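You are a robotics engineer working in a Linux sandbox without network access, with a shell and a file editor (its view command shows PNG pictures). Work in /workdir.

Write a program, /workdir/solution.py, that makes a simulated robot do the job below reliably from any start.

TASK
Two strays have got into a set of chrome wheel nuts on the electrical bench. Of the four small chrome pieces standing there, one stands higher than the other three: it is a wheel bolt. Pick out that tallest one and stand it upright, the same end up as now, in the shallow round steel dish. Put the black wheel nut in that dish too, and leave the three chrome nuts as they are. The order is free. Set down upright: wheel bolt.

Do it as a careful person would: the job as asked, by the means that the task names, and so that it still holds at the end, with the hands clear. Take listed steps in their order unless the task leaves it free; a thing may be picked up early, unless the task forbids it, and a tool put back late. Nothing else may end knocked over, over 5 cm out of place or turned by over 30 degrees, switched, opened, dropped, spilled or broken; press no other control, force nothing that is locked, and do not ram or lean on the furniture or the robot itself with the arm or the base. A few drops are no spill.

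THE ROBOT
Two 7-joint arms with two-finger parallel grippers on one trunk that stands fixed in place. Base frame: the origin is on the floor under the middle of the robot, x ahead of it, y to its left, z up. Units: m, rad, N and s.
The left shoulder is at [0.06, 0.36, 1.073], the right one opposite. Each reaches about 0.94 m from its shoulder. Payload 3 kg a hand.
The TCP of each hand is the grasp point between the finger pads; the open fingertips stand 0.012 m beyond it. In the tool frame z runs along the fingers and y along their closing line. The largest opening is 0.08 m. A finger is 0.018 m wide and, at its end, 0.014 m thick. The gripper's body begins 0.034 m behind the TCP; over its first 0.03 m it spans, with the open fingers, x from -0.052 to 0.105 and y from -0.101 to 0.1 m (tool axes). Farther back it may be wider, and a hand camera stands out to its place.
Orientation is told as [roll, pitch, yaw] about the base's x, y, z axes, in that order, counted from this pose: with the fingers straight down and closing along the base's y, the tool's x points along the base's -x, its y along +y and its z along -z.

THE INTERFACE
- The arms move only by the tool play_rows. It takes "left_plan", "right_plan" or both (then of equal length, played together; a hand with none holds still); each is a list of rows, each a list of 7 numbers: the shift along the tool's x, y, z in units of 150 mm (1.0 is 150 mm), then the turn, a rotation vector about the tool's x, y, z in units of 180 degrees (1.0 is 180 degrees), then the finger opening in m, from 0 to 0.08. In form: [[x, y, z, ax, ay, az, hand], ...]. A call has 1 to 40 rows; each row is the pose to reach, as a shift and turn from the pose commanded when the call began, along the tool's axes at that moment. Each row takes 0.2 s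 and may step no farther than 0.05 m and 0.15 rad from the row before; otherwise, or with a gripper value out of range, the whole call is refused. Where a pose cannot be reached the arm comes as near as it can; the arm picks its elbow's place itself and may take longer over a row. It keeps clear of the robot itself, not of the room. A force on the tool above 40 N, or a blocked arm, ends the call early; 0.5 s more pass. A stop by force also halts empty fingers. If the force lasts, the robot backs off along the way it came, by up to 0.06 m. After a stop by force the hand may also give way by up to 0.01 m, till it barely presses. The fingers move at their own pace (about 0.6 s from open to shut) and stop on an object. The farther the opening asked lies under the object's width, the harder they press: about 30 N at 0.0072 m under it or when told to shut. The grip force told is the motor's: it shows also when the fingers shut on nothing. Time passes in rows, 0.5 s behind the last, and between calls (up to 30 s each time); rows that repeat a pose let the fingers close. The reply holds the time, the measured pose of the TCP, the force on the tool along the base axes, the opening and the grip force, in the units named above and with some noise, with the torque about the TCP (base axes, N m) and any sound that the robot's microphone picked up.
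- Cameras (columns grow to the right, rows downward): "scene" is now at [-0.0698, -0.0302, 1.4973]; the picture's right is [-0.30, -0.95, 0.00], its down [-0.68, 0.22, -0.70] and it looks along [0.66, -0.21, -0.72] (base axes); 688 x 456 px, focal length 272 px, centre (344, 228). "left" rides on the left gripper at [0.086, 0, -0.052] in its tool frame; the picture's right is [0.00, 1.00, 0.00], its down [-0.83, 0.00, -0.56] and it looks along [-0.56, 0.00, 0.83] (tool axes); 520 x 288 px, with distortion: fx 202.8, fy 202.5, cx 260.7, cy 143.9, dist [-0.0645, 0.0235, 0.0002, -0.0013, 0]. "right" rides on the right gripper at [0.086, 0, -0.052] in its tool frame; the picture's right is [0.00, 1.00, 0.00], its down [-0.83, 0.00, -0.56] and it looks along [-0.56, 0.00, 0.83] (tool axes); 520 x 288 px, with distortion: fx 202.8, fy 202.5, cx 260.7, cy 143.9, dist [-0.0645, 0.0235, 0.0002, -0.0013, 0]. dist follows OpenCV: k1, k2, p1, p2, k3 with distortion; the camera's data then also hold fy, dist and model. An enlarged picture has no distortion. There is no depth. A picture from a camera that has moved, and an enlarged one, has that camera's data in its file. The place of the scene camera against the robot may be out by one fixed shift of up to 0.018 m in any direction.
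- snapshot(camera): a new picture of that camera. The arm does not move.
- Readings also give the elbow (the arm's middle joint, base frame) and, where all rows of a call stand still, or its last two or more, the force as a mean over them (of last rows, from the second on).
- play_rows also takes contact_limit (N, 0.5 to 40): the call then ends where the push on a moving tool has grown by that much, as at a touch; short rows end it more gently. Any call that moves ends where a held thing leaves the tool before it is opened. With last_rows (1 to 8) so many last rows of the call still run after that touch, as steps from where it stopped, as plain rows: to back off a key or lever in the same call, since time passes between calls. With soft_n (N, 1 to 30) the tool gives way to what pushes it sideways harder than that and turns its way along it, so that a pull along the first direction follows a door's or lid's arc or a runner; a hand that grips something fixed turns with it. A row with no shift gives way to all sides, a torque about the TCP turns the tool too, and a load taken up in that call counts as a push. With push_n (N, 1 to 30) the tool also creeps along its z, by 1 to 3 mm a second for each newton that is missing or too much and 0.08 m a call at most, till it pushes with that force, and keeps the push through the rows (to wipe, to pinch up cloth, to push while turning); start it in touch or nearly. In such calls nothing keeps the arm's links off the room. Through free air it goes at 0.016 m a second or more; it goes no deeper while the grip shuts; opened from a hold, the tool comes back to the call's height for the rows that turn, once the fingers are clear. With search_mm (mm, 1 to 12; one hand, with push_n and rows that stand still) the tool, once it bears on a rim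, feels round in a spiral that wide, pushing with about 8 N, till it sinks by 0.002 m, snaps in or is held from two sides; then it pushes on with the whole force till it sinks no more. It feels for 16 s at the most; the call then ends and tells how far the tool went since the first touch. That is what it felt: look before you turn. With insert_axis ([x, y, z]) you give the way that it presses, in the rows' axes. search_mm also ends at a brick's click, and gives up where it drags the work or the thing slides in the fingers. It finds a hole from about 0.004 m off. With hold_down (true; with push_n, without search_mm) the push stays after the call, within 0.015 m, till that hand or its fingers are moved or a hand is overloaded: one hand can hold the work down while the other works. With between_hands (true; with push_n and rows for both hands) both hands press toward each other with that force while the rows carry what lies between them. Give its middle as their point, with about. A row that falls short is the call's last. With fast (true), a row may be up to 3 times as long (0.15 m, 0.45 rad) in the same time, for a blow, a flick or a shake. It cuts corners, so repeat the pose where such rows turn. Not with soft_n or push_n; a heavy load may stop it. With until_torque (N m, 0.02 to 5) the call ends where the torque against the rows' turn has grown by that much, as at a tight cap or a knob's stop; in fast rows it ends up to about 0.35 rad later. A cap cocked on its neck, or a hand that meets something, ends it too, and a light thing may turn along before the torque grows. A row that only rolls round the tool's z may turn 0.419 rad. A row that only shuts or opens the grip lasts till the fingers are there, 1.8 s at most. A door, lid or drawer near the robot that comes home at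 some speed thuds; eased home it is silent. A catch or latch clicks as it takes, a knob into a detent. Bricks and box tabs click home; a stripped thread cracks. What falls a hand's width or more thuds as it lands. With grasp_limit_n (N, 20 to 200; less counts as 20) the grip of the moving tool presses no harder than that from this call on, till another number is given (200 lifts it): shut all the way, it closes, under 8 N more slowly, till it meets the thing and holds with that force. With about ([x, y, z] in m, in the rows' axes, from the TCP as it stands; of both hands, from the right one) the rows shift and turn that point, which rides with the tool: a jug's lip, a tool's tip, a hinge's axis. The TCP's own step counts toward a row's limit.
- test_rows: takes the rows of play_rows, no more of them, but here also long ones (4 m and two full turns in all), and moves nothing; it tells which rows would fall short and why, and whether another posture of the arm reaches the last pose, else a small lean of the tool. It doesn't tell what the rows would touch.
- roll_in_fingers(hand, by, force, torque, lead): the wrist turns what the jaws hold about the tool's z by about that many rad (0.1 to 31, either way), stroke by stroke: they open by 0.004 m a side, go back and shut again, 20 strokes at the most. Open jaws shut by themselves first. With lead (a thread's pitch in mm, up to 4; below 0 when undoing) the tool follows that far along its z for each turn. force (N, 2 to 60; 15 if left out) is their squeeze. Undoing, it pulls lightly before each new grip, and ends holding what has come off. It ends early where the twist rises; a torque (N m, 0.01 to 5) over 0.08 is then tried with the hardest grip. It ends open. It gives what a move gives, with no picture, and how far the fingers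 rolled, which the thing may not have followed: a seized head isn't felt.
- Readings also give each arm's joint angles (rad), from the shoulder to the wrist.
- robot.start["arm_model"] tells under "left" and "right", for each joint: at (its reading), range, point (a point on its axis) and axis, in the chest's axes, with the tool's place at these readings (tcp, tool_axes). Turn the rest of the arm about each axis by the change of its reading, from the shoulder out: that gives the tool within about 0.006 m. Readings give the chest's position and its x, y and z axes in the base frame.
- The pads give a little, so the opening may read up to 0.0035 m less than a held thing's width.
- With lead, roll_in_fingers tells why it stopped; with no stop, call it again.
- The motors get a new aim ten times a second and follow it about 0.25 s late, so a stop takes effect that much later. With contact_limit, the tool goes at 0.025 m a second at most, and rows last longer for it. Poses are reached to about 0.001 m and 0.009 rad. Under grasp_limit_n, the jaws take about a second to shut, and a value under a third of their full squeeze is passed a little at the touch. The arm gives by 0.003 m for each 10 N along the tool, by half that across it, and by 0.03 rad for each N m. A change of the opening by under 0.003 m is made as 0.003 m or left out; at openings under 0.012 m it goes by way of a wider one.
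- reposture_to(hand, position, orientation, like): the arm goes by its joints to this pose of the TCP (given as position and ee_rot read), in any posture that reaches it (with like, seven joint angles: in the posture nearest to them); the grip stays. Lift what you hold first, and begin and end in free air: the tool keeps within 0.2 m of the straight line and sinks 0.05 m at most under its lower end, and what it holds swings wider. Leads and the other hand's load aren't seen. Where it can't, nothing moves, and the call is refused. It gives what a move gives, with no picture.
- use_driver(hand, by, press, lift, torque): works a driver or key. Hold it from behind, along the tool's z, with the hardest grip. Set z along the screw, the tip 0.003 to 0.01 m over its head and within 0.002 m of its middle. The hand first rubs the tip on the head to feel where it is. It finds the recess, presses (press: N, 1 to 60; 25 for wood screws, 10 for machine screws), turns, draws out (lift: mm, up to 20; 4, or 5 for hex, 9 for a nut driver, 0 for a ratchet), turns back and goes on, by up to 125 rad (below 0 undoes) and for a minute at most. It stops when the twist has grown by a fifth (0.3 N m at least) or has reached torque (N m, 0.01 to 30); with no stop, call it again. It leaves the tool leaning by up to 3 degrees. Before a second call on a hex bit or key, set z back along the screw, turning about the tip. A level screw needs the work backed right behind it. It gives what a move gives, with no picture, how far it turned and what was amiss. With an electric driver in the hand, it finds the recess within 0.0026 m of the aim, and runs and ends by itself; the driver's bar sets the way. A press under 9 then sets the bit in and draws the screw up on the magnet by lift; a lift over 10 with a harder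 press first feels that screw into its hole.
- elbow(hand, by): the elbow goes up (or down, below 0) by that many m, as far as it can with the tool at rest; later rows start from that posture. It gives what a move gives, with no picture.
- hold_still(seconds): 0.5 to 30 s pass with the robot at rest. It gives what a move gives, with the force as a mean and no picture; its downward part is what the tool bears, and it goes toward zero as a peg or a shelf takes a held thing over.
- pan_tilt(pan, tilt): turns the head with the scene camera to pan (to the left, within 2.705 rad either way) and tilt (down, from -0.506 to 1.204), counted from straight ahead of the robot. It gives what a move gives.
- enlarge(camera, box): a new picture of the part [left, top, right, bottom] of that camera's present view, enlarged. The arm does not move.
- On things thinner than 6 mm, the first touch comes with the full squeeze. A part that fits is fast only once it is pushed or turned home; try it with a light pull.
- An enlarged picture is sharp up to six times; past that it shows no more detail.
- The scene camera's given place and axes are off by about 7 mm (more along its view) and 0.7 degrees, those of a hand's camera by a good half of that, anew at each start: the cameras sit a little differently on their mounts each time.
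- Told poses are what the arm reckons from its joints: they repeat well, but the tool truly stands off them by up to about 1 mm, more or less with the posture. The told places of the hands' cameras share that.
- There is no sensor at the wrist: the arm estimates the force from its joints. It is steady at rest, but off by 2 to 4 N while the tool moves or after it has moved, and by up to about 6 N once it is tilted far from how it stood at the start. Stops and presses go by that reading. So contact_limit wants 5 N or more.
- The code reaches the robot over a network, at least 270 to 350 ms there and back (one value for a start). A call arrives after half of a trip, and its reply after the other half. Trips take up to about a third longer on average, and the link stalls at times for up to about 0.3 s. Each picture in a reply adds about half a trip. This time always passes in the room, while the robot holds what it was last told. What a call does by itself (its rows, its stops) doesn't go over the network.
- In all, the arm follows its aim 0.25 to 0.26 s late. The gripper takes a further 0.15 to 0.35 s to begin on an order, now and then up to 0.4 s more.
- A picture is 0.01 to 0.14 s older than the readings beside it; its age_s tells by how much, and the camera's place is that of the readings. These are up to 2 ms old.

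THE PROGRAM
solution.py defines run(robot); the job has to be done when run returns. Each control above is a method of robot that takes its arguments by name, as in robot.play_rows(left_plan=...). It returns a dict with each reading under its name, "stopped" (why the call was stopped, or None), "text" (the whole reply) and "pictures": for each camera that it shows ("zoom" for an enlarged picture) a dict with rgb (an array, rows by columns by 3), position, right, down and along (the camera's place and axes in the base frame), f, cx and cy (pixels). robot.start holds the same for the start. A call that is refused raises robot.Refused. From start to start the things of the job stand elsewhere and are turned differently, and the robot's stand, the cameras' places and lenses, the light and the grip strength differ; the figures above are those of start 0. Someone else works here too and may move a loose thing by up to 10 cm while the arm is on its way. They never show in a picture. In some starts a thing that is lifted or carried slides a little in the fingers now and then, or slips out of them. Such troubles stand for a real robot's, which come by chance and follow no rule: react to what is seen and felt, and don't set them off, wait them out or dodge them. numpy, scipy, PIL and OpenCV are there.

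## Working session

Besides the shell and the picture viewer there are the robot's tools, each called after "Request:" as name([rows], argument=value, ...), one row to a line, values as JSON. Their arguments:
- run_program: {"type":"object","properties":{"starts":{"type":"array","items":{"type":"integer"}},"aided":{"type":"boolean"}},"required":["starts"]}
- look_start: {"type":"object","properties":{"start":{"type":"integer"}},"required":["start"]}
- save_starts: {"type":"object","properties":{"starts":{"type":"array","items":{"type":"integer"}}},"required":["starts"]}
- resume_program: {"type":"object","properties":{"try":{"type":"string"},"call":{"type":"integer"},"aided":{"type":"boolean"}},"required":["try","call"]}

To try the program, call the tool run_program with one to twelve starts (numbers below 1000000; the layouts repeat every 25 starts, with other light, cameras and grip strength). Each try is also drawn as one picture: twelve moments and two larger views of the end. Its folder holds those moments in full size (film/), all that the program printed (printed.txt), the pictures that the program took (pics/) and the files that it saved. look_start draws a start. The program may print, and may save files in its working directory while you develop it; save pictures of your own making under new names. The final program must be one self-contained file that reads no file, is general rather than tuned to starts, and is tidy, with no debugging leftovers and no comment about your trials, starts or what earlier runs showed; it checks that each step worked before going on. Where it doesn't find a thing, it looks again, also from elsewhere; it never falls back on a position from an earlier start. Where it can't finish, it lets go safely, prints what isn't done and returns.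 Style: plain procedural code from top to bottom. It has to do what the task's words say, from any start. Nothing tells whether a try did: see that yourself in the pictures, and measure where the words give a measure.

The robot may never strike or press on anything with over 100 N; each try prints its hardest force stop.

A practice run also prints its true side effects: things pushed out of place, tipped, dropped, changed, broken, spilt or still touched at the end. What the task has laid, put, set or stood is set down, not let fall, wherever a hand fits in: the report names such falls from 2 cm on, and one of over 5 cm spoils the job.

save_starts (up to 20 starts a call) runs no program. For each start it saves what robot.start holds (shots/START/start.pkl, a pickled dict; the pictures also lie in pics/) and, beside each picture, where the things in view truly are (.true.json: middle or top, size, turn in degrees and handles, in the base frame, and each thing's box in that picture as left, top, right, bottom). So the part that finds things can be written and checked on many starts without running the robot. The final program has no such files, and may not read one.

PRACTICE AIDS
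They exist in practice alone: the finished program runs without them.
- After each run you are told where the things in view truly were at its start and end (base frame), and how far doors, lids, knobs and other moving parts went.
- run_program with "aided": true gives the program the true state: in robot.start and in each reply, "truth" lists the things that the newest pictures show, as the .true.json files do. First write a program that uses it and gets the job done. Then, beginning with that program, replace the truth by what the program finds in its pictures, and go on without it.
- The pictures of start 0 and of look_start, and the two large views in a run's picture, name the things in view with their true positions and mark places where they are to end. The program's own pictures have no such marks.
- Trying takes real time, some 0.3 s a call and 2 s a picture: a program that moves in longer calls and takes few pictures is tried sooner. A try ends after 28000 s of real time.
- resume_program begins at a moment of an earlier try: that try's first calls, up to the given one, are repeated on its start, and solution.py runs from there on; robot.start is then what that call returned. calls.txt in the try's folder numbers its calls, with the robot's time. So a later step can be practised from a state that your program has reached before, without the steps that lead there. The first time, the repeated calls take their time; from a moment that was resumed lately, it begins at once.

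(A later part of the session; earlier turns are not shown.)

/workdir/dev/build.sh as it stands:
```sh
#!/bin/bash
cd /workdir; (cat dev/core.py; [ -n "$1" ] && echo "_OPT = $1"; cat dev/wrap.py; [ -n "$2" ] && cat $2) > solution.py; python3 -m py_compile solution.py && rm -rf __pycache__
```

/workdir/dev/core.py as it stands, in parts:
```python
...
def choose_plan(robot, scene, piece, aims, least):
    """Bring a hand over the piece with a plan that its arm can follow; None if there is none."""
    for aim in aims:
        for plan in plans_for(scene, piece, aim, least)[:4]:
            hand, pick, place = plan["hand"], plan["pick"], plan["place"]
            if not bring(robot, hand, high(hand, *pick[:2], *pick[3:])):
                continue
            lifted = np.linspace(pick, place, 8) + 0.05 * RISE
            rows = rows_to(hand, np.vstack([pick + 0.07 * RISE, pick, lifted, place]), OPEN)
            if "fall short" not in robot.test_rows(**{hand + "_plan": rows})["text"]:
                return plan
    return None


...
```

Request:
run_program(starts=[15,16,17,18,19,20,21,22,23,24])

```text
start 15: the program ran to its end; ended at 294 s after 162 calls; force stops 0; side effects: none; picture: runs/025_start15/film.png
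truly, at the start (base frame, m): wheel bolt middle [0.76, 0.31, 0.884], turned 71.0 degrees; top dish top [0.81, -0.096, 0.874], turned 179.0 degrees; black wheel nut middle [0.656, -0.055, 0.875], turned 140.0 degrees; chrome wheel nut middle [0.72, -0.001, 0.875], turned 0.0 degrees; steel parts dish middle [0.81, -0.096, 0.885], turned 179.0 degrees; sample cup middle [0.84, -0.2, 0.89], turned 0.0 degrees; chrome wheel nut middle [0.72, 0.299, 0.875], turned 0.0 degrees; chrome wheel nut middle [0.72, 0.199, 0.875], turned 0.0 degrees; brake fluid sample jar middle [0.86, -0.32, 0.915], turned -90.0 degrees; sooty spark plug middle [0.84, 0.205, 0.907], turned 0.0 degrees; sooty spark plug middle [0.84, 0.15, 0.907], turned 0.0 degrees; new spark plug middle [0.84, 0.095, 0.907], turned 0.0 degrees; fluid tester probe middle [1.03, -0.2, 1.042], slid to 0.0 (shut 0.0, open 0.07)
truly, at the end (base frame, m): wheel bolt middle [0.792, -0.084, 0.898], turned 22.0 degrees; top dish top [0.81, -0.096, 0.874], turned 179.0 degrees; black wheel nut middle [0.822, -0.1, 0.889], turned 131.0 degrees; rusty long bolt middle [0.74, 0.585, 0.87], turned -90.0 degrees; rusty long bolt middle [0.797, 0.585, 0.87], turned -84.0 degrees; chrome wheel nut middle [0.72, 0.299, 0.875], turned 0.0 degrees; red charger clip middle [0.835, -0.62, 0.871], turned -90.0 degrees; motorcycle battery middle [0.84, -0.75, 0.919], turned -90.0 degrees; brake fluid sample jar middle [0.86, -0.32, 0.915], turned -90.0 degrees; grinder stop key middle [0.933, 0.555, 0.905], slid to -0.0 (shut 0.0, open 0.004); degreaser dab can middle [0.89, 0.36, 0.897], turned -90.0 degrees
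truly, parts that move: fluid tester probe slides from 0 (shut) to 70 (open) mm: 0 at the start, 0 to 0 on the way, 0 at the end; blast guard turns from 0 (shut) to 100 (open) degrees: -0 at the start, -0 to -0 on the way, -0 at the end; grinder wheels turns from 0 (shut) to 360 (open) degrees: 0 at the start, 0 to 0 on the way, 0 at the end; plug blast key slides from 0 (shut) to 4 (open) mm: -0 at the start, -0 to -0 on the way, -0 at the end; grinder stop key slides from 0 (shut) to 4 (open) mm: -0 at the start, -0 to -0 on the way, -0 at the end; plug spark key slides from 0 (shut) to 4 (open) mm: -0 at the start, -0 to -0 on the way, -0 at the end; bulbs drawer slides from 0 (shut) to 374 (open) mm: 0 at the start, 0 to 0 on the way, 0 at the end; spark plugs drawer slides from 0 (shut) to 374 (open) mm: 0 at the start, 0 to 0 on the way, 0 at the end

start 16: the program ran to its end; ended at 620 s after 292 calls; force stops 0; side effects: none; picture: runs/025_start16/film.png
truly, at the start (base frame, m): wheel bolt middle [0.565, 0.053, 0.884], turned -17.0 degrees; top dish top [0.864, -0.097, 0.874], turned -20.0 degrees; black wheel nut middle [0.558, -0.052, 0.875], turned -60.0 degrees; brake fluid sample jar middle [0.71, -0.32, 0.915], turned -90.0 degrees; chrome wheel nut middle [0.625, 0.15, 0.875], turned 0.0 degrees; sooty spark plug middle [0.69, 0.15, 0.907], turned 0.0 degrees; sooty spark plug middle [0.69, 0.205, 0.907], turned 0.0 degrees; new spark plug middle [0.69, 0.095, 0.907], turned 0.0 degrees; chrome wheel nut middle [0.625, 0.25, 0.875], turned 0.0 degrees; sample cup middle [0.69, -0.2, 0.89], turned 0.0 degrees; spark plug stand middle [0.69, 0.15, 0.871], turned -90.0 degrees; fluid tester probe middle [0.88, -0.2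, 1.042], slid to 0.0 (shut 0.0, open 0.07); chrome wheel nut middle [0.625, -0.05, 0.875], turned 0.0 degrees; blast guard middle [0.859, 0.23, 0.997], turned to -0.0 degrees (shut 0.0, open 100.0); degreaser dab can middle [0.74, 0.36, 0.897], turned -90.0 degrees; fluid test key middle [0.941, -0.29, 0.994], slid to -0.0 (shut 0.0, open 0.004)
truly, at the end (base frame, m): wheel bolt middle [0.846, -0.08, 0.898], turned -90.0 degrees; top dish top [0.864, -0.097, 0.874], turned -20.0 degrees; black wheel nut middle [0.857, -0.115, 0.884], turned -132.0 degrees; rusty long bolt middle [0.59, 0.585, 0.87], turned -90.0 degrees; rusty long bolt middle [0.647, 0.585, 0.87], turned -84.0 degrees; grinder wheels middle [0.87, 0.58, 1.01], turned to 0.0 degrees (shut 0.0, open 360.0); grinder stop key middle [0.783, 0.555, 0.905], slid to -0.0 (shut 0.0, open 0.004); red charger clip middle [0.685, -0.62, 0.871], turned -90.0 degrees; grinder start key middle [0.783, 0.605, 0.905], slid to -0.0 (shut 0.0, open 0.004); degreaser dab can middle [0.74, 0.36, 0.897], turned -90.0 degrees; brake fluid sample jar middle [0.71, -0.32, 0.915], turned -90.0 degrees; motorcycle battery middle [0.69, -0.75, 0.919], turned -90.0 degrees; chrome wheel nut middle [0.625, 0.25, 0.875], turned 0.0 degrees; red charger lead middle [0.852, -0.603, 0.866]; blast guard middle [0.859, 0.23, 0.997], turned to -0.0 degrees (shut 0.0, open 100.0); sooty spark plug middle [0.69, 0.205, 0.907], turned 0.0 degrees
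truly, parts that move: fluid tester probe slides from 0 (shut) to 70 (open) mm: 0 at the start, 0 to 0 on the way, 0 at the end; blast guard turns from 0 (shut) to 100 (open) degrees: -0 at the start, -0 to -0 on the way, -0 at the end; fluid test key slides from 0 (shut) to 4 (open) mm: -0 at the start, -0 to -0 on the way, -0 at the end; plug blast key slides from 0 (shut) to 4 (open) mm: -0 at the start, -0 to -0 on the way, -0 at the end; grinder wheels turns from 0 (shut) to 360 (open) degrees: 0 at the start, 0 to 0 on the way, 0 at the end; spark plug cleaner gauge needle turns from 0 (shut) to 270 (open) degrees: -0 at the start, -0 to -0 on the way, -0 at the end; grinder stop key slides from 0 (shut) to 4 (open) mm: -0 at the start, -0 to -0 on the way, -0 at the end; grinder start key slides from 0 (shut) to 4 (open) mm: -0 at the start, -0 to -0 on the way, -0 at the end

start 17: the program ran to its end; ended at 240 s after 141 calls; force stops 0; side effects: none; picture: runs/025_start17/film.png
truly, at the start (base frame, m): wheel bolt middle [0.661, 0.211, 0.884], turned -150.0 degrees; top dish top [0.777, -0.059, 0.874], turned 140.0 degrees; black wheel nut middle [0.706, -0.24, 0.875], turned 58.0 degrees; chrome wheel nut middle [0.624, 0.15, 0.875], turned 0.0 degrees; chrome wheel nut middle [0.624, 0.25, 0.875], turned 0.0 degrees; chrome wheel nut middle [0.624, -0.05, 0.875], turned 0.0 degrees; brake fluid sample jar middle [0.81, -0.32, 0.915], turned -90.0 degrees; sooty spark plug middle [0.79, 0.15, 0.907], turned 0.0 degrees; sooty spark plug middle [0.79, 0.205, 0.907], turned 0.0 degrees; new spark plug middle [0.79, 0.095, 0.907], turned 0.0 degrees; sample cup middle [0.79, -0.2, 0.89], turned 0.0 degrees; spark plug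 stand middle [0.79, 0.15, 0.871], turned -90.0 degrees; steel parts dish middle [0.777, -0.059, 0.885], turned 140.0 degrees; fluid tester probe middle [0.98, -0.2, 1.042], slid to 0.0 (shut 0.0, open 0.07)
truly, at the end (base frame, m): wheel bolt middle [0.753, -0.06, 0.898], turned -120.0 degrees; top dish top [0.777, -0.059, 0.874], turned 140.0 degrees; black wheel nut middle [0.789, -0.059, 0.889], turned 49.0 degrees; rusty long bolt middle [0.69, 0.585, 0.87], turned -90.0 degrees; rusty long bolt middle [0.747, 0.585, 0.87], turned -84.0 degrees; red charger clip middle [0.785, -0.62, 0.871], turned -90.0 degrees; grinder stop key middle [0.883, 0.555, 0.905], slid to -0.0 (shut 0.0, open 0.004); brake fluid sample jar middle [0.81, -0.32, 0.915], turned -90.0 degrees; motorcycle battery middle [0.79, -0.75, 0.919], turned -90.0 degrees; grinder start key middle [0.883, 0.605, 0.905], slid to -0.0 (shut 0.0, open 0.004); degreaser dab can middle [0.84, 0.36, 0.897], turned -90.0 degrees; chrome wheel nut middle [0.624, 0.25, 0.875], turned 0.0 degrees; grinder wheels middle [0.97, 0.58, 1.01], turned to 0.0 degrees (shut 0.0, open 360.0)
truly, parts that move: fluid tester probe slides from 0 (shut) to 70 (open) mm: 0 at the start, 0 to 0 on the way, 0 at the end; blast guard turns from 0 (shut) to 100 (open) degrees: -0 at the start, -0 to -0 on the way, -0 at the end; grinder wheels turns from 0 (shut) to 360 (open) degrees: 0 at the start, 0 to 0 on the way, 0 at the end; grinder stop key slides from 0 (shut) to 4 (open) mm: -0 at the start, -0 to -0 on the way, -0 at the end; grinder start key slides from 0 (shut) to 4 (open) mm: -0 at the start, -0 to -0 on the way, -0 at the end; fluid test key slides from 0 (shut) to 4 (open) mm: -0 at the start, -0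 to -0 on the way, -0 at the end; bulbs drawer slides from 0 (shut) to 374 (open) mm: 0 at the start, 0 to 0 on the way, 0 at the end; spark plugs drawer slides from 0 (shut) to 374 (open) mm: 0 at the start, 0 to 0 on the way, 0 at the end

start 18: the program ran to its end; ended at 364 s after 187 calls; force stops 0; side effects: none; picture: runs/025_start18/film.png
truly, at the start (base frame, m): wheel bolt middle [0.673, -0.151, 0.884], turned 97.0 degrees; top dish top [0.902, -0.074, 0.874], turned 55.0 degrees; black wheel nut middle [0.672, -0.3, 0.875], turned -147.0 degrees; chrome wheel nut middle [0.67, 0.205, 0.875], turned 0.0 degrees; chrome wheel nut middle [0.67, 0.105, 0.875], turned 0.0 degrees; sooty spark plug middle [0.79, 0.205, 0.907], turned 0.0 degrees; sooty spark plug middle [0.79, 0.15, 0.907], turned 0.0 degrees; new spark plug middle [0.79, 0.095, 0.907], turned 0.0 degrees; spark plug stand middle [0.79, 0.15, 0.871], turned -90.0 degrees; blast guard middle [0.959, 0.23, 0.997], turned to -0.0 degrees (shut 0.0, open 100.0); degreaser dab can middle [0.84, 0.36, 0.897], turned -90.0 degrees; brake fluid sample jar middle [0.81, -0.32, 0.915], turned -90.0 degrees; chrome wheel nut middle [0.67, -0.095, 0.875], turned 0.0 degrees; sample cup middle [0.79, -0.2, 0.89], turned 0.0 degrees; red charger clip middle [0.785, -0.62, 0.871], turned -90.0 degrees
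truly, at the end (base frame, m): wheel bolt middle [0.914, -0.085, 0.898], turned 143.0 degrees; top dish top [0.902, -0.074, 0.874], turned 55.0 degrees; black wheel nut middle [0.885, -0.073, 0.889], turned -139.0 degrees; rusty long bolt middle [0.69, 0.585, 0.87], turned -90.0 degrees; rusty long bolt middle [0.747, 0.585, 0.87], turned -84.0 degrees; red charger clip middle [0.785, -0.62, 0.871], turned -90.0 degrees; grinder stop key middle [0.883, 0.555, 0.905], slid to -0.0 (shut 0.0, open 0.004); brake fluid sample jar middle [0.81, -0.32, 0.915], turned -90.0 degrees; motorcycle battery middle [0.79, -0.75, 0.919], turned -90.0 degrees; degreaser dab can middle [0.84, 0.36, 0.897], turned -90.0 degrees; grinder start key middle [0.883, 0.605, 0.905], slid to -0.0 (shut 0.0, open 0.004); grinder wheels middle [0.97, 0.58, 1.01], turned to 0.0 degrees (shut 0.0, open 360.0); chrome wheel nut middle [0.67, 0.205, 0.875], turned 0.0 degrees
truly, parts that move: blast guard turns from 0 (shut) to 100 (open) degrees: -0 at the start, -0 to -0 on the way, -0 at the end; grinder wheels turns from 0 (shut) to 360 (open) degrees: 0 at the start, 0 to 0 on the way, 0 at the end; plug blast key slides from 0 (shut) to 4 (open) mm: -0 at the start, -0 to -0 on the way, -0 at the end; grinder stop key slides from 0 (shut) to 4 (open) mm: -0 at the start, -0 to -0 on the way, -0 at the end; grinder start key slides from 0 (shut) to 4 (open) mm: -0 at the start, -0 to -0 on the way, -0 at the end; plug spark key slides from 0 (shut) to 4 (open) mm: -0 at the start, -0 to -0 on the way, -0 at the end; fluid tester probe slides from 0 (shut) to 70 (open) mm: 0 at the start, 0 to 0 on the way, 0 at the end; fluid test key slides from 0 (shut) to 4 (open) mm: -0 at the start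, -0 to -0 on the way, -0 at the end

start 19: the program ran to its end; ended at 265 s after 139 calls; force stops 0; side effects: none; picture: runs/025_start19/film.png
truly, at the start (base frame, m): wheel bolt middle [0.809, 0.251, 0.884], turned -38.0 degrees; top dish top [0.883, 0.032, 0.874], turned -143.0 degrees; black wheel nut middle [0.713, -0.086, 0.875], turned 106.0 degrees; chrome wheel nut middle [0.729, 0.25, 0.875], turned 0.0 degrees; chrome wheel nut middle [0.729, 0.35, 0.875], turned 0.0 degrees; brake fluid sample jar middle [0.91, -0.22, 0.915], turned -90.0 degrees; sooty spark plug middle [0.89, 0.305, 0.907], turned 0.0 degrees; sooty spark plug middle [0.89, 0.25, 0.907], turned 0.0 degrees; sample cup middle [0.89, -0.1, 0.89], turned 0.0 degrees; new spark plug middle [0.89, 0.195, 0.907], turned 0.0 degrees; chrome wheel nut middle [0.729, 0.05, 0.875], turned 0.0 degrees; spark plug stand middle [0.89, 0.25, 0.871], turned -90.0 degrees
truly, at the end (base frame, m): wheel bolt middle [0.865, 0.044, 0.898], turned -86.0 degrees; top dish top [0.883, 0.032, 0.874], turned -143.0 degrees; black wheel nut middle [0.897, 0.033, 0.889], turned 162.0 degrees; chrome wheel nut middle [0.729, 0.35, 0.875], turned 0.0 degrees; rusty long bolt middle [0.79, 0.685, 0.87], turned -90.0 degrees; motorcycle battery middle [0.89, -0.65, 0.919], turned -90.0 degrees; red charger clip middle [0.885, -0.52, 0.871], turned -90.0 degrees; chrome wheel nut middle [0.729, 0.25, 0.875], turned 0.0 degrees; rusty long bolt middle [0.847, 0.685, 0.87], turned -84.0 degrees; degreaser dab can middle [0.94, 0.46, 0.897], turned -90.0 degrees
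truly, parts that move: blast guard turns from 0 (shut) to 100 (open) degrees: -0 at the start, -0 to -0 on the way, -0 at the end; grinder stop key slides from 0 (shut) to 4 (open) mm: -0 at the start, -0 to -0 on the way, -0 at the end; plug spark key slides from 0 (shut) to 4 (open) mm: -0 at the start, -0 to -0 on the way, -0 at the end; fluid tester probe slides from 0 (shut) to 70 (open) mm: 0 at the start, 0 to 0 on the way, 0 at the end; fluid test key slides from 0 (shut) to 4 (open) mm: -0 at the start, -0 to -0 on the way, -0 at the end; bulbs drawer slides from 0 (shut) to 374 (open) mm: 0 at the start, 0 to 0 on the way, 0 at the end; spark plugs drawer slides from 0 (shut) to 374 (open) mm: 0 at the start, 0 to 0 on the way, 0 at the end

start 20: the program ran to its end; ended at 261 s after 143 calls; force stops 0; side effects: none; picture: runs/025_start20/film.png
truly, at the start (base frame, m): wheel bolt middle [0.719, 0.149, 0.884], turned -38.0 degrees; top dish top [0.895, 0.033, 0.874], turned -90.0 degrees; black wheel nut middle [0.877, -0.306, 0.875], turned -104.0 degrees; chrome wheel nut middle [0.77, 0.307, 0.875], turned 0.0 degrees; chrome wheel nut middle [0.77, 0.207, 0.875], turned 0.0 degrees; sooty spark plug middle [0.89, 0.305, 0.907], turned 0.0 degrees; sooty spark plug middle [0.89, 0.25, 0.907], turned 0.0 degrees; new spark plug middle [0.89, 0.195, 0.907], turned 0.0 degrees; spark plug stand middle [0.89, 0.25, 0.871], turned -90.0 degrees; chrome wheel nut middle [0.77, 0.007, 0.875], turned 0.0 degrees
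truly, at the end (base frame, m): wheel bolt middle [0.901, 0.045, 0.898], turned -27.0 degrees; top dish top [0.895, 0.033, 0.874], turned -90.0 degrees; black wheel nut middle [0.883, 0.027, 0.889], turned -101.0 degrees; rusty long bolt middle [0.79, 0.685, 0.87], turned -90.0 degrees; chrome wheel nut middle [0.77, 0.307, 0.875], turned 0.0 degrees; motorcycle battery middle [0.89, -0.65, 0.919], turned -90.0 degrees; red charger clip middle [0.885, -0.52, 0.871], turned -90.0 degrees; rusty long bolt middle [0.847, 0.685, 0.87], turned -84.0 degrees; degreaser dab can middle [0.94, 0.46, 0.897], turned -90.0 degrees
truly, parts that move: blast guard turns from 0 (shut) to 100 (open) degrees: -0 at the start, -0 to -0 on the way, -0 at the end; grinder stop key slides from 0 (shut) to 4 (open) mm: -0 at the start, -0 to -0 on the way, -0 at the end; plug spark key slides from 0 (shut) to 4 (open) mm: -0 at the start, -0 to -0 on the way, -0 at the end; fluid tester probe slides from 0 (shut) to 70 (open) mm: 0 at the start, 0 to 0 on the way, 0 at the end; bulbs drawer slides from 0 (shut) to 374 (open) mm: 0 at the start, 0 to 0 on the way, 0 at the end; hand tools drawer slides from 0 (shut) to 374 (open) mm: 0 at the start, 0 to 0 on the way, 0 at the end

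start 21: the program ran to its end; ended at 286 s after 164 calls; force stops 0; side effects: none; picture: runs/025_start21/film.png
truly, at the start (base frame, m): wheel bolt middle [0.609, 0.243, 0.884], turned 49.0 degrees; top dish top [0.905, -0.019, 0.874], turned 30.0 degrees; black wheel nut middle [0.645, -0.309, 0.875], turned 108.0 degrees; chrome wheel nut middle [0.632, 0.2, 0.875], turned 0.0 degrees; chrome wheel nut middle [0.632, 0.3, 0.875], turned 0.0 degrees; sooty spark plug middle [0.79, 0.255, 0.907], turned 0.0 degrees; sooty spark plug middle [0.79, 0.2, 0.907], turned 0.0 degrees; chrome wheel nut middle [0.632, 0.0, 0.875], turned 0.0 degrees; new spark plug middle [0.79, 0.145, 0.907], turned 0.0 degrees; spark plug stand middle [0.79, 0.2, 0.871], turned -90.0 degrees; brake fluid sample jar middle [0.81, -0.27, 0.915], turned -90.0 degrees; sample cup middle [0.79, -0.15, 0.89], turned 0.0 degrees
truly, at the end (base frame, m): wheel bolt middle [0.892, -0.002, 0.898], turned 91.0 degrees; top dish top [0.905, -0.019, 0.874], turned 30.0 degrees; black wheel nut middle [0.886, -0.033, 0.884], turned -62.0 degrees; rusty long bolt middle [0.69, 0.635, 0.87], turned -90.0 degrees; red charger clip middle [0.785, -0.57, 0.871], turned -90.0 degrees; rusty long bolt middle [0.747, 0.635, 0.87], turned -84.0 degrees; motorcycle battery middle [0.79, -0.7, 0.919], turned -90.0 degrees; chrome wheel nut middle [0.632, 0.3, 0.875], turned 0.0 degrees; degreaser dab can middle [0.84, 0.41, 0.897], turned -90.0 degrees; grinder stop key middle [0.883, 0.605, 0.905], slid to -0.0 (shut 0.0, open 0.004); grinder start key middle [0.883, 0.655, 0.905], slid to -0.0 (shut 0.0, open 0.004); grinder wheels middle [0.97, 0.63, 1.01], turned to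 0.0 degrees (shut 0.0, open 360.0); brake fluid sample jar middle [0.81, -0.27, 0.915], turned -90.0 degrees; sooty spark plug middle [0.79, 0.255, 0.907], turned 0.0 degrees; chrome wheel nut middle [0.632, 0.2, 0.875], turned 0.0 degrees
truly, parts that move: blast guard turns from 0 (shut) to 100 (open) degrees: -0 at the start, -0 to -0 on the way, -0 at the end; plug blast key slides from 0 (shut) to 4 (open) mm: -0 at the start, -0 to -0 on the way, -0 at the end; grinder wheels turns from 0 (shut) to 360 (open) degrees: 0 at the start, 0 to 0 on the way, 0 at the end; grinder stop key slides from 0 (shut) to 4 (open) mm: -0 at the start, -0 to -0 on the way, -0 at the end; plug spark key slides from 0 (shut) to 4 (open) mm: -0 at the start, -0 to -0 on the way, -0 at the end; fluid tester probe slides from 0 (shut) to 70 (open) mm: 0 at the start, 0 to 0 on the way, 0 at the end; grinder start key slides from 0 (shut) to 4 (open) mm: -0 at the start, -0 to -0 on the way, -0 at the end; fluid test key slides from 0 (shut) to 4 (open) mm: -0 at the start, -0 to -0 on the way, -0 at the end

start 22: the program ran to its end; ended at 553 s after 273 calls; force stops 0; side effects: none; picture: runs/025_start22/film.png
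truly, at the start (base frame, m): wheel bolt middle [0.691, 0.006, 0.884], turned -172.0 degrees; top dish top [0.879, 0.022, 0.874], turned 35.0 degrees; black wheel nut middle [0.772, -0.199, 0.875], turned -126.0 degrees; brake fluid sample jar middle [0.86, -0.27, 0.915], turned -90.0 degrees; sample cup middle [0.84, -0.15, 0.89], turned 0.0 degrees; chrome wheel nut middle [0.755, 0.0, 0.875], turned 0.0 degrees; fluid tester probe middle [1.03, -0.15, 1.042], slid to 0.0 (shut 0.0, open 0.07); chrome wheel nut middle [0.755, 0.2, 0.875], turned 0.0 degrees; chrome wheel nut middle [0.755, 0.3, 0.875], turned 0.0 degrees
truly, at the end (base frame, m): wheel bolt middle [0.863, 0.039, 0.898], turned 172.0 degrees; top dish top [0.88, 0.021, 0.874], turned 33.0 degrees; black wheel nut middle [0.879, 0.013, 0.884], turned -71.0 degrees; rusty long bolt middle [0.74, 0.635, 0.87], turned -90.0 degrees; rusty long bolt middle [0.797, 0.635, 0.87], turned -84.0 degrees; red charger clip middle [0.835, -0.57, 0.871], turned -90.0 degrees; motorcycle battery middle [0.84, -0.7, 0.919], turned -90.0 degrees; chrome wheel nut middle [0.755, 0.3, 0.875], turned 0.0 degrees; degreaser dab can middle [0.89, 0.41, 0.897], turned -90.0 degrees; grinder stop key middle [0.933, 0.605, 0.905], slid to -0.0 (shut 0.0, open 0.004)
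truly, parts that move: fluid tester probe slides from 0 (shut) to 70 (open) mm: 0 at the start, 0 to 0 on the way, 0 at the end; blast guard turns from 0 (shut) to 100 (open) degrees: -0 at the start, -0 to -0 on the way, -0 at the end; plug blast key slides from 0 (shut) to 4 (open) mm: -0 at the start, -0 to -0 on the way, -0 at the end; grinder stop key slides from 0 (shut) to 4 (open) mm: -0 at the start, -0 to -0 on the way, -0 at the end; grinder wheels turns from 0 (shut) to 360 (open) degrees: 0 at the start, 0 to 0 on the way, 0 at the end; plug spark key slides from 0 (shut) to 4 (open) mm: -0 at the start, -0 to -0 on the way, -0 at the end; fluid test key slides from 0 (shut) to 4 (open) mm: -0 at the start, -0 to -0 on the way, -0 at the end; bulbs drawer slides from 0 (shut) to 374 (open) mm: 0 at the start, 0 to 0 on the way, 0 at the end

start 23: the program ran to its end; ended at 264 s after 150 calls; force stops 0; side effects: none; picture: runs/025_start23/film.png
truly, at the start (base frame, m): wheel bolt middle [0.705, 0.249, 0.884], turned -169.0 degrees; top dish top [0.802, 0.02, 0.874], turned 61.0 degrees; black wheel nut middle [0.793, -0.29, 0.875], turned 144.0 degrees; chrome wheel nut middle [0.664, 0.2, 0.875], turned 0.0 degrees; chrome wheel nut middle [0.664, 0.0, 0.875], turned 0.0 degrees; brake fluid sample jar middle [0.86, -0.27, 0.915], turned -90.0 degrees; chrome wheel nut middle [0.664, 0.3, 0.875], turned 0.0 degrees; sample cup middle [0.84, -0.15, 0.89], turned 0.0 degrees; steel parts dish middle [0.802, 0.02, 0.885], turned 61.0 degrees; new spark plug middle [0.84, 0.145, 0.907], turned 0.0 degrees; sooty spark plug middle [0.84, 0.2, 0.907], turned 0.0 degrees; sooty spark plug middle [0.84, 0.255, 0.907],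 turned 0.0 degrees; spark plug stand middle [0.84, 0.2, 0.871], turned -90.0 degrees
truly, at the end (base frame, m): wheel bolt middle [0.784, 0.014, 0.898], turned -140.0 degrees; top dish top [0.802, 0.02, 0.874], turned 61.0 degrees; black wheel nut middle [0.82, 0.025, 0.889], turned 153.0 degrees; rusty long bolt middle [0.74, 0.635, 0.87], turned -90.0 degrees; chrome wheel nut middle [0.664, 0.3, 0.875], turned 0.0 degrees; rusty long bolt middle [0.797, 0.635, 0.87], turned -84.0 degrees; red charger clip middle [0.835, -0.57, 0.871], turned -90.0 degrees; motorcycle battery middle [0.84, -0.7, 0.919], turned -90.0 degrees; degreaser dab can middle [0.89, 0.41, 0.897], turned -90.0 degrees; grinder stop key middle [0.933, 0.605, 0.905], slid to -0.0 (shut 0.0, open 0.004); chrome wheel nut middle [0.664, 0.2, 0.875], turned 0.0 degrees
truly, parts that move: blast guard turns from 0 (shut) to 100 (open) degrees: -0 at the start, -0 to -0 on the way, -0 at the end; grinder stop key slides from 0 (shut) to 4 (open) mm: -0 at the start, -0 to -0 on the way, -0 at the end; grinder wheels turns from 0 (shut) to 360 (open) degrees: 0 at the start, 0 to 0 on the way, 0 at the end; plug spark key slides from 0 (shut) to 4 (open) mm: -0 at the start, -0 to -0 on the way, -0 at the end; fluid tester probe slides from 0 (shut) to 70 (open) mm: 0 at the start, 0 to 0 on the way, 0 at the end; bulbs drawer slides from 0 (shut) to 374 (open) mm: 0 at the start, 0 to 0 on the way, 0 at the end; hand tools drawer slides from 0 (shut) to 374 (open) mm: 0 at the start, 0 to 0 on the way, 0 at the end; spark plugs drawer slides from 0 (shut) to 374 (open) mm: 0 at the start, 0 to 0 on the way, 0 at the end

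start 24: the program ran to its end; ended at 244 s after 139 calls; force stops 0; side effects: none; picture: runs/025_start24/film.png
truly, at the start (base frame, m): wheel bolt middle [0.649, 0.274, 0.884], turned 42.0 degrees; top dish top [0.807, 0.054, 0.874], turned 157.0 degrees; black wheel nut middle [0.697, -0.044, 0.875], turned -152.0 degrees; chrome wheel nut middle [0.67, 0.311, 0.875], turned 0.0 degrees; chrome wheel nut middle [0.67, 0.211, 0.875], turned 0.0 degrees; sooty spark plug middle [0.79, 0.25, 0.907], turned 0.0 degrees; sooty spark plug middle [0.79, 0.305, 0.907], turned 0.0 degrees; new spark plug middle [0.79, 0.195, 0.907], turned 0.0 degrees; spark plug stand middle [0.79, 0.25, 0.871], turned -90.0 degrees; brake fluid sample jar middle [0.81, -0.22, 0.915], turned -90.0 degrees; chrome wheel nut middle [0.67, 0.011, 0.875], turned 0.0 degrees; sample cup middle [0.79, -0.1, 0.89], turned 0.0 degrees; fluid tester probe middle [0.98, -0.1, 1.042], slid to 0.0 (shut 0.0, open 0.07); blast guard middle [0.959, 0.33, 0.997], turned to -0.0 degrees (shut 0.0, open 100.0); degreaser dab can middle [0.84, 0.46, 0.897], turned -90.0 degrees; steel parts dish middle [0.807, 0.054, 0.885], turned 157.0 degrees
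truly, at the end (base frame, m): wheel bolt middle [0.782, 0.047, 0.898], turned 6.0 degrees; top dish top [0.807, 0.054, 0.874], turned 157.0 degrees; black wheel nut middle [0.818, 0.054, 0.889], turned -130.0 degrees; motorcycle battery middle [0.79, -0.65, 0.919], turned -90.0 degrees; red charger clip middle [0.785, -0.52, 0.871], turned -90.0 degrees; rusty long bolt middle [0.69, 0.685, 0.87], turned -90.0 degrees; degreaser dab can middle [0.84, 0.46, 0.897], turned -90.0 degrees; chrome wheel nut middle [0.67, 0.311, 0.875], turned 0.0 degrees; rusty long bolt middle [0.747, 0.685, 0.87], turned -84.0 degrees; sooty spark plug middle [0.79, 0.305, 0.907], turned 0.0 degrees; grinder stop key middle [0.883, 0.655, 0.905], slid to -0.0 (shut 0.0, open 0.004); sooty spark plug middle [0.79, 0.25, 0.907], turned 0.0 degrees; grinder start key middle [0.883, 0.705, 0.905], slid to -0.0 (shut 0.0, open 0.004); grinder wheels middle [0.97, 0.68, 1.01], turned to 0.0 degrees (shut 0.0, open 360.0); chrome wheel nut middle [0.67, 0.211, 0.875], turned 0.0 degrees; black charger clip middle [0.785, -0.78, 0.871], turned -90.0 degrees
truly, parts that move: fluid tester probe slides from 0 (shut) to 70 (open) mm: 0 at the start, 0 to 0 on the way, 0 at the end; blast guard turns from 0 (shut) to 100 (open) degrees: -0 at the start, -0 to -0 on the way, -0 at the end; plug blast key slides from 0 (shut) to 4 (open) mm: -0 at the start, -0 to -0 on the way, -0 at the end; spark plug cleaner gauge needle turns from 0 (shut) to 270 (open) degrees: -0 at the start, -0 to -0 on the way, -0 at the end; plug spark key slides from 0 (shut) to 4 (open) mm: -0 at the start, -0 to -0 on the way, -0 at the end; grinder stop key slides from 0 (shut) to 4 (open) mm: -0 at the start, -0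 to -0 on the way, -0 at the end; grinder start key slides from 0 (shut) to 4 (open) mm: -0 at the start, -0 to -0 on the way, -0 at the end; grinder wheels turns from 0 (shut) to 360 (open) degrees: 0 at the start, 0 to 0 on the way, 0 at the end
```

```bash
cd /workdir; ls runs/025_start16 ; ls runs/025_start16/pics | tail -4; head -c 600 runs/025_start16/calls.txt; echo; for s in $(seq 15 24); do d=runs/025_start$s; echo "$s slips: $(grep -c 'left the tool' $d/calls.txt) printed: $(cat $d/printed.txt | head -c 200)"; done; python3 - <<'E'
import glob,cv2,numpy as np
T=[]
for s in range(15,25):
    f=sorted(glob.glob(f'runs/025_start{s}/pics/*zoom*.png')+glob.glob(f'runs/025_start{s}/pics/*zoom*.jpg'))
    im=cv2.imread(f[-2]); h,w=im.shape[:2]; im=cv2.resize(im[:,(w-h)//2:(w+h)//2],(300,300))
    cv2.putText(im,str(s),(5,22),0,0.8,(0,255,255),2); T.append(im)
cv2.imwrite('/tmp/m.png',np.vstack([np.hstack(T[:5]),np.hstack(T[5:])]))
E
```

```text
calls.txt
film
film.png
pics
printed.txt
solution.py
331_zoom.json
331_zoom.png
333_zoom.json
333_zoom.png
1 5.7 s reposture_to
2 6.8 s play_rows
3 12.6 s reposture_to
4 13.7 s play_rows
5 14.0 s enlarge
6 14.9 s enlarge
7 16.3 s play_rows
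8 16.7 s enlarge
9 18.1 s play_rows
10 18.5 s enlarge
11 21.9 s reposture_to
12 23.0 s play_rows
13 23.4 s enlarge
14 24.9 s play_rows
15 25.2 s enlarge
16 26.8 s play_rows
17 27.2 s enlarge
18 30.4 s reposture_to
19 31.4 s play_rows
20 31.8 s enlarge
21 33.2 s play_rows
22 33.5 s enlarge
23 35.2 s play_rows
24 35.6 s enlarge
25 39.2 s reposture_to
26 40.4 s play_rows
27 40.8 s enlarge
28 42.4 s play_rows
29 42.8 s enlarge
30 44.5 s play_rows
31 44.9 s enlarge
32
15 slips: 0 printed: 
16 slips: 0 printed: 
17 slips: 0 printed: 
18 slips: 0 printed: 
19 slips: 0 printed: 
20 slips: 0 printed: 
21 slips: 0 printed: 
22 slips: 0 printed: 
23 slips: 0 printed: 
24 slips: 0 printed: 
```

View /tmp/m.png

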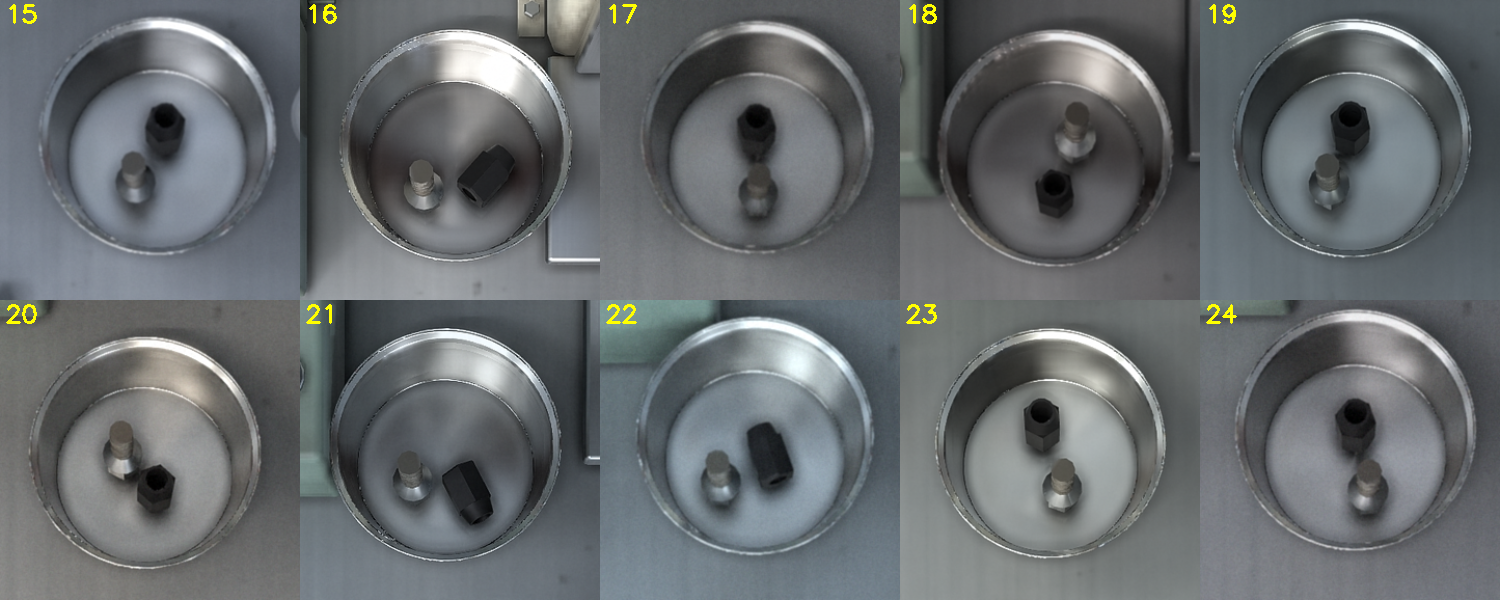

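```bash
cd /workdir; python3 - <<'E'
import glob,cv2,numpy as np,re
rows=[]
for s in range(15,25):
    d=f'runs/025_start{s}'
    calls=[l.split() for l in open(d+'/calls.txt')]
    f=sorted(glob.glob(d+'/pics/*zoom*.png'),key=lambda p:int(re.findall(r'(\d+)_zoom',p)[0]))
    k=-1; seq=''; hov=[]; want=False
    for c in calls:
        n=c[3]
        if n=='enlarge':
            k+=1
            if want: hov.append(f[k]); want=False
        if n=='test_rows': want=True
        seq+={'enlarge':'e','play_rows':'p','reposture_to':'R','test_rows':' |T'}[n]
    print(s,len(f),k+1,'plans',seq.count('T'),seq[seq.index('|'):])
    if len(hov)>2:
        T=[]
        for p in hov:
            im=cv2.imread(p); h,w=im.shape[:2]; im=cv2.resize(im[:,(w-h)//2:(w+h)//2],(170,170)); T.append(im)
        cv2.putText(T[0],str(s),(5,22),0,0.8,(0,255,255),2)
        rows.append(np.hstack(T+[np.zeros_like(T[0])]*(8-len(T))))
cv2.imwrite('/tmp/m.png',np.vstack(rows))
E
```

```text
15 54 54 plans 3 |TpeppRpepepeRpepepeRp |TpeppeppeppppppRpepepeRpRp |TpeppeppeppppppRpRpepepeRp
16 96 96 plans 7 |TpeppepppppRpepepeRpepepeRpepepeRp |TpeppepppppRpepepeRpepepeRpepepeRp |TpeppeppppRpepepeRpepepeRpepepeRp |TpeppepppppRpepepeRpepepeRp |TpeppeppeppppppRpepepeRp |TpeppepppppRpepepeRpepepeRp |TpeppeppeppppppRpepepeRp
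17 47 47 plans 2 |TpeppeppeppppppRpepepeRpRp |TpeppeppeppppppRpRpepepeRp
18 63 63 plans 4 |TpeppepppppRpepepeRpepepeRp |TpeppeppeppppppRpepepeRp |TpeppepppppRpepepeRpepepeRp |TpeppeppeppppppRpepepeRp
19 47 47 plans 2 |TpeppeppeppppppRpepepeRp |TpeppeppeppppppRpepepeRp
20 47 47 plans 2 |TpeppeppeppppppRpRpepepeRp |TpeppeppeppppppRpepepeRp
21 55 55 plans 3 |TpeppepppppRpepepeRpepepeRp |TpeppeppeppppppRpepepeRp |TpeppeppeppppppRpepepeRp
22 87 87 plans 7 |TpeppepppppRpepepeRpepepeRp |TpeppeppppRpepepeRpepepeRp |TpeppeppRpepepeRpepepeRp |TpeppeppppRpepepeRpepepeRpRp |TpeppeppeppppppRpepepeRp |TpeppepppppRpepepeRpepepeRp |TpeppeppeppppppRpepepeRp
23 50 50 plans 2 |TpeppeppeppppppRpRpepepeRp |TpeppeppeppppppRpepepeRp
24 47 47 plans 2 |TpeppeppeppppppRpepepeRp |TpeppeppeppppppRpepepeRp
```

View /tmp/m.png

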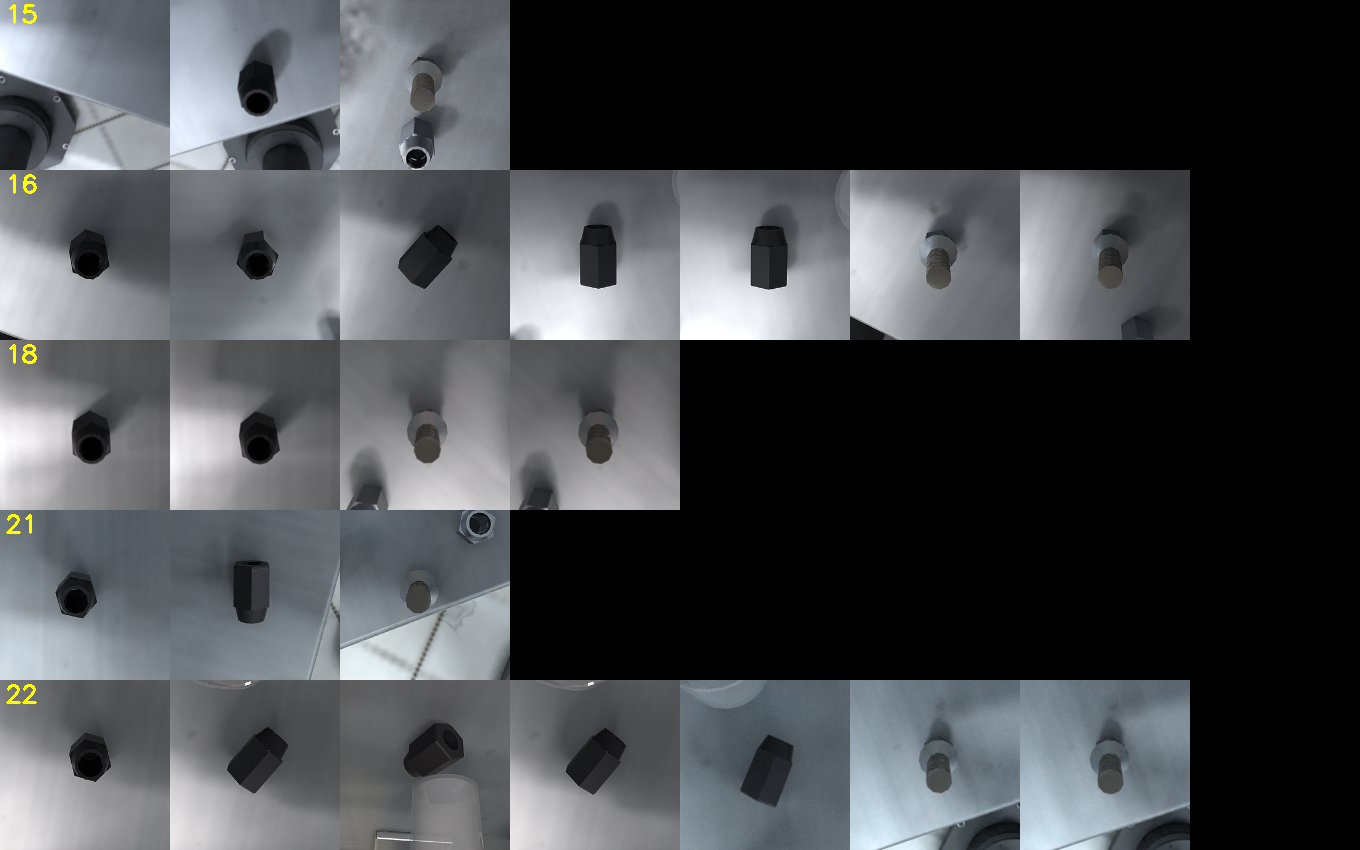

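```bash
cd /workdir; dev/build.sh
```

```text
(no output)
```

Request:
run_program(starts=[16,22], aided=true)

```text
start 16: the program ran to its end; ended at 518 s after 257 calls; force stops 0; side effects: none; picture: runs/026_start16/film.png
truly, at the start (base frame, m): wheel bolt middle [0.565, 0.053, 0.884], turned -17.0 degrees; top dish top [0.864, -0.097, 0.874], turned -20.0 degrees; black wheel nut middle [0.558, -0.052, 0.875], turned -60.0 degrees; brake fluid sample jar middle [0.71, -0.32, 0.915], turned -90.0 degrees; chrome wheel nut middle [0.625, 0.15, 0.875], turned 0.0 degrees; sooty spark plug middle [0.69, 0.15, 0.907], turned 0.0 degrees; sooty spark plug middle [0.69, 0.205, 0.907], turned 0.0 degrees; new spark plug middle [0.69, 0.095, 0.907], turned 0.0 degrees; chrome wheel nut middle [0.625, 0.25, 0.875], turned 0.0 degrees; sample cup middle [0.69, -0.2, 0.89], turned 0.0 degrees; spark plug stand middle [0.69, 0.15, 0.871], turned -90.0 degrees; fluid tester probe middle [0.88, -0.2, 1.042], slid to 0.0 (shut 0.0, open 0.07); chrome wheel nut middle [0.625, -0.05, 0.875], turned 0.0 degrees; blast guard middle [0.859, 0.23, 0.997], turned to -0.0 degrees (shut 0.0, open 100.0); degreaser dab can middle [0.74, 0.36, 0.897], turned -90.0 degrees; fluid test key middle [0.941, -0.29, 0.994], slid to -0.0 (shut 0.0, open 0.004)
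truly, at the end (base frame, m): wheel bolt middle [0.875, -0.084, 0.898], turned -80.0 degrees; top dish top [0.864, -0.097, 0.874], turned -20.0 degrees; black wheel nut middle [0.847, -0.103, 0.889], turned -30.0 degrees; rusty long bolt middle [0.59, 0.585, 0.87], turned -90.0 degrees; rusty long bolt middle [0.647, 0.585, 0.87], turned -84.0 degrees; grinder wheels middle [0.87, 0.58, 1.01], turned to 0.0 degrees (shut 0.0, open 360.0); grinder stop key middle [0.783, 0.555, 0.905], slid to -0.0 (shut 0.0, open 0.004); red charger clip middle [0.685, -0.62, 0.871], turned -90.0 degrees; grinder start key middle [0.783, 0.605, 0.905], slid to -0.0 (shut 0.0, open 0.004); degreaser dab can middle [0.74, 0.36, 0.897], turned -90.0 degrees; brake fluid sample jar middle [0.71, -0.32, 0.915], turned -90.0 degrees; motorcycle battery middle [0.69, -0.75, 0.919], turned -90.0 degrees; chrome wheel nut middle [0.625, 0.25, 0.875], turned 0.0 degrees; red charger lead middle [0.852, -0.603, 0.866]; blast guard middle [0.859, 0.23, 0.997], turned to -0.0 degrees (shut 0.0, open 100.0); sooty spark plug middle [0.69, 0.205, 0.907], turned 0.0 degrees
truly, parts that move: fluid tester probe slides from 0 (shut) to 70 (open) mm: 0 at the start, 0 to 0 on the way, 0 at the end; blast guard turns from 0 (shut) to 100 (open) degrees: -0 at the start, -0 to -0 on the way, -0 at the end; fluid test key slides from 0 (shut) to 4 (open) mm: -0 at the start, -0 to -0 on the way, -0 at the end; plug blast key slides from 0 (shut) to 4 (open) mm: -0 at the start, -0 to -0 on the way, -0 at the end; grinder wheels turns from 0 (shut) to 360 (open) degrees: 0 at the start, 0 to 0 on the way, 0 at the end; spark plug cleaner gauge needle turns from 0 (shut) to 270 (open) degrees: -0 at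 the start, -0 to -0 on the way, -0 at the end; grinder stop key slides from 0 (shut) to 4 (open) mm: -0 at the start, -0 to -0 on the way, -0 at the end; grinder start key slides from 0 (shut) to 4 (open) mm: -0 at the start, -0 to -0 on the way, -0 at the end

start 22: the program ran to its end; ended at 554 s after 277 calls; force stops 0; side effects: none; picture: runs/026_start22/film.png
truly, at the start (base frame, m): wheel bolt middle [0.691, 0.006, 0.884], turned -172.0 degrees; top dish top [0.879, 0.022, 0.874], turned 35.0 degrees; black wheel nut middle [0.772, -0.199, 0.875], turned -126.0 degrees; brake fluid sample jar middle [0.86, -0.27, 0.915], turned -90.0 degrees; sample cup middle [0.84, -0.15, 0.89], turned 0.0 degrees; chrome wheel nut middle [0.755, 0.0, 0.875], turned 0.0 degrees; fluid tester probe middle [1.03, -0.15, 1.042], slid to 0.0 (shut 0.0, open 0.07); chrome wheel nut middle [0.755, 0.2, 0.875], turned 0.0 degrees; chrome wheel nut middle [0.755, 0.3, 0.875], turned 0.0 degrees
truly, at the end (base frame, m): wheel bolt middle [0.874, 0.046, 0.898], turned 177.0 degrees; top dish top [0.879, 0.022, 0.874], turned 35.0 degrees; black wheel nut middle [0.866, 0.014, 0.884], turned -72.0 degrees; rusty long bolt middle [0.74, 0.635, 0.87], turned -90.0 degrees; rusty long bolt middle [0.797, 0.635, 0.87], turned -84.0 degrees; red charger clip middle [0.835, -0.57, 0.871], turned -90.0 degrees; motorcycle battery middle [0.84, -0.7, 0.919], turned -90.0 degrees; chrome wheel nut middle [0.755, 0.3, 0.875], turned 0.0 degrees; degreaser dab can middle [0.89, 0.41, 0.897], turned -90.0 degrees; grinder stop key middle [0.933, 0.605, 0.905], slid to -0.0 (shut 0.0, open 0.004)
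truly, parts that move: fluid tester probe slides from 0 (shut) to 70 (open) mm: 0 at the start, 0 to 0 on the way, 0 at the end; blast guard turns from 0 (shut) to 100 (open) degrees: -0 at the start, -0 to -0 on the way, -0 at the end; plug blast key slides from 0 (shut) to 4 (open) mm: -0 at the start, -0 to -0 on the way, -0 at the end; grinder stop key slides from 0 (shut) to 4 (open) mm: -0 at the start, -0 to -0 on the way, -0 at the end; grinder wheels turns from 0 (shut) to 360 (open) degrees: 0 at the start, 0 to 0 on the way, 0 at the end; plug spark key slides from 0 (shut) to 4 (open) mm: -0 at the start, -0 to -0 on the way, -0 at the end; fluid test key slides from 0 (shut) to 4 (open) mm: -0 at the start, -0 to -0 on the way, -0 at the end; bulbs drawer slides from 0 (shut) to 374 (open) mm: 0 at the start, 0 to 0 on the way, 0 at the end
```

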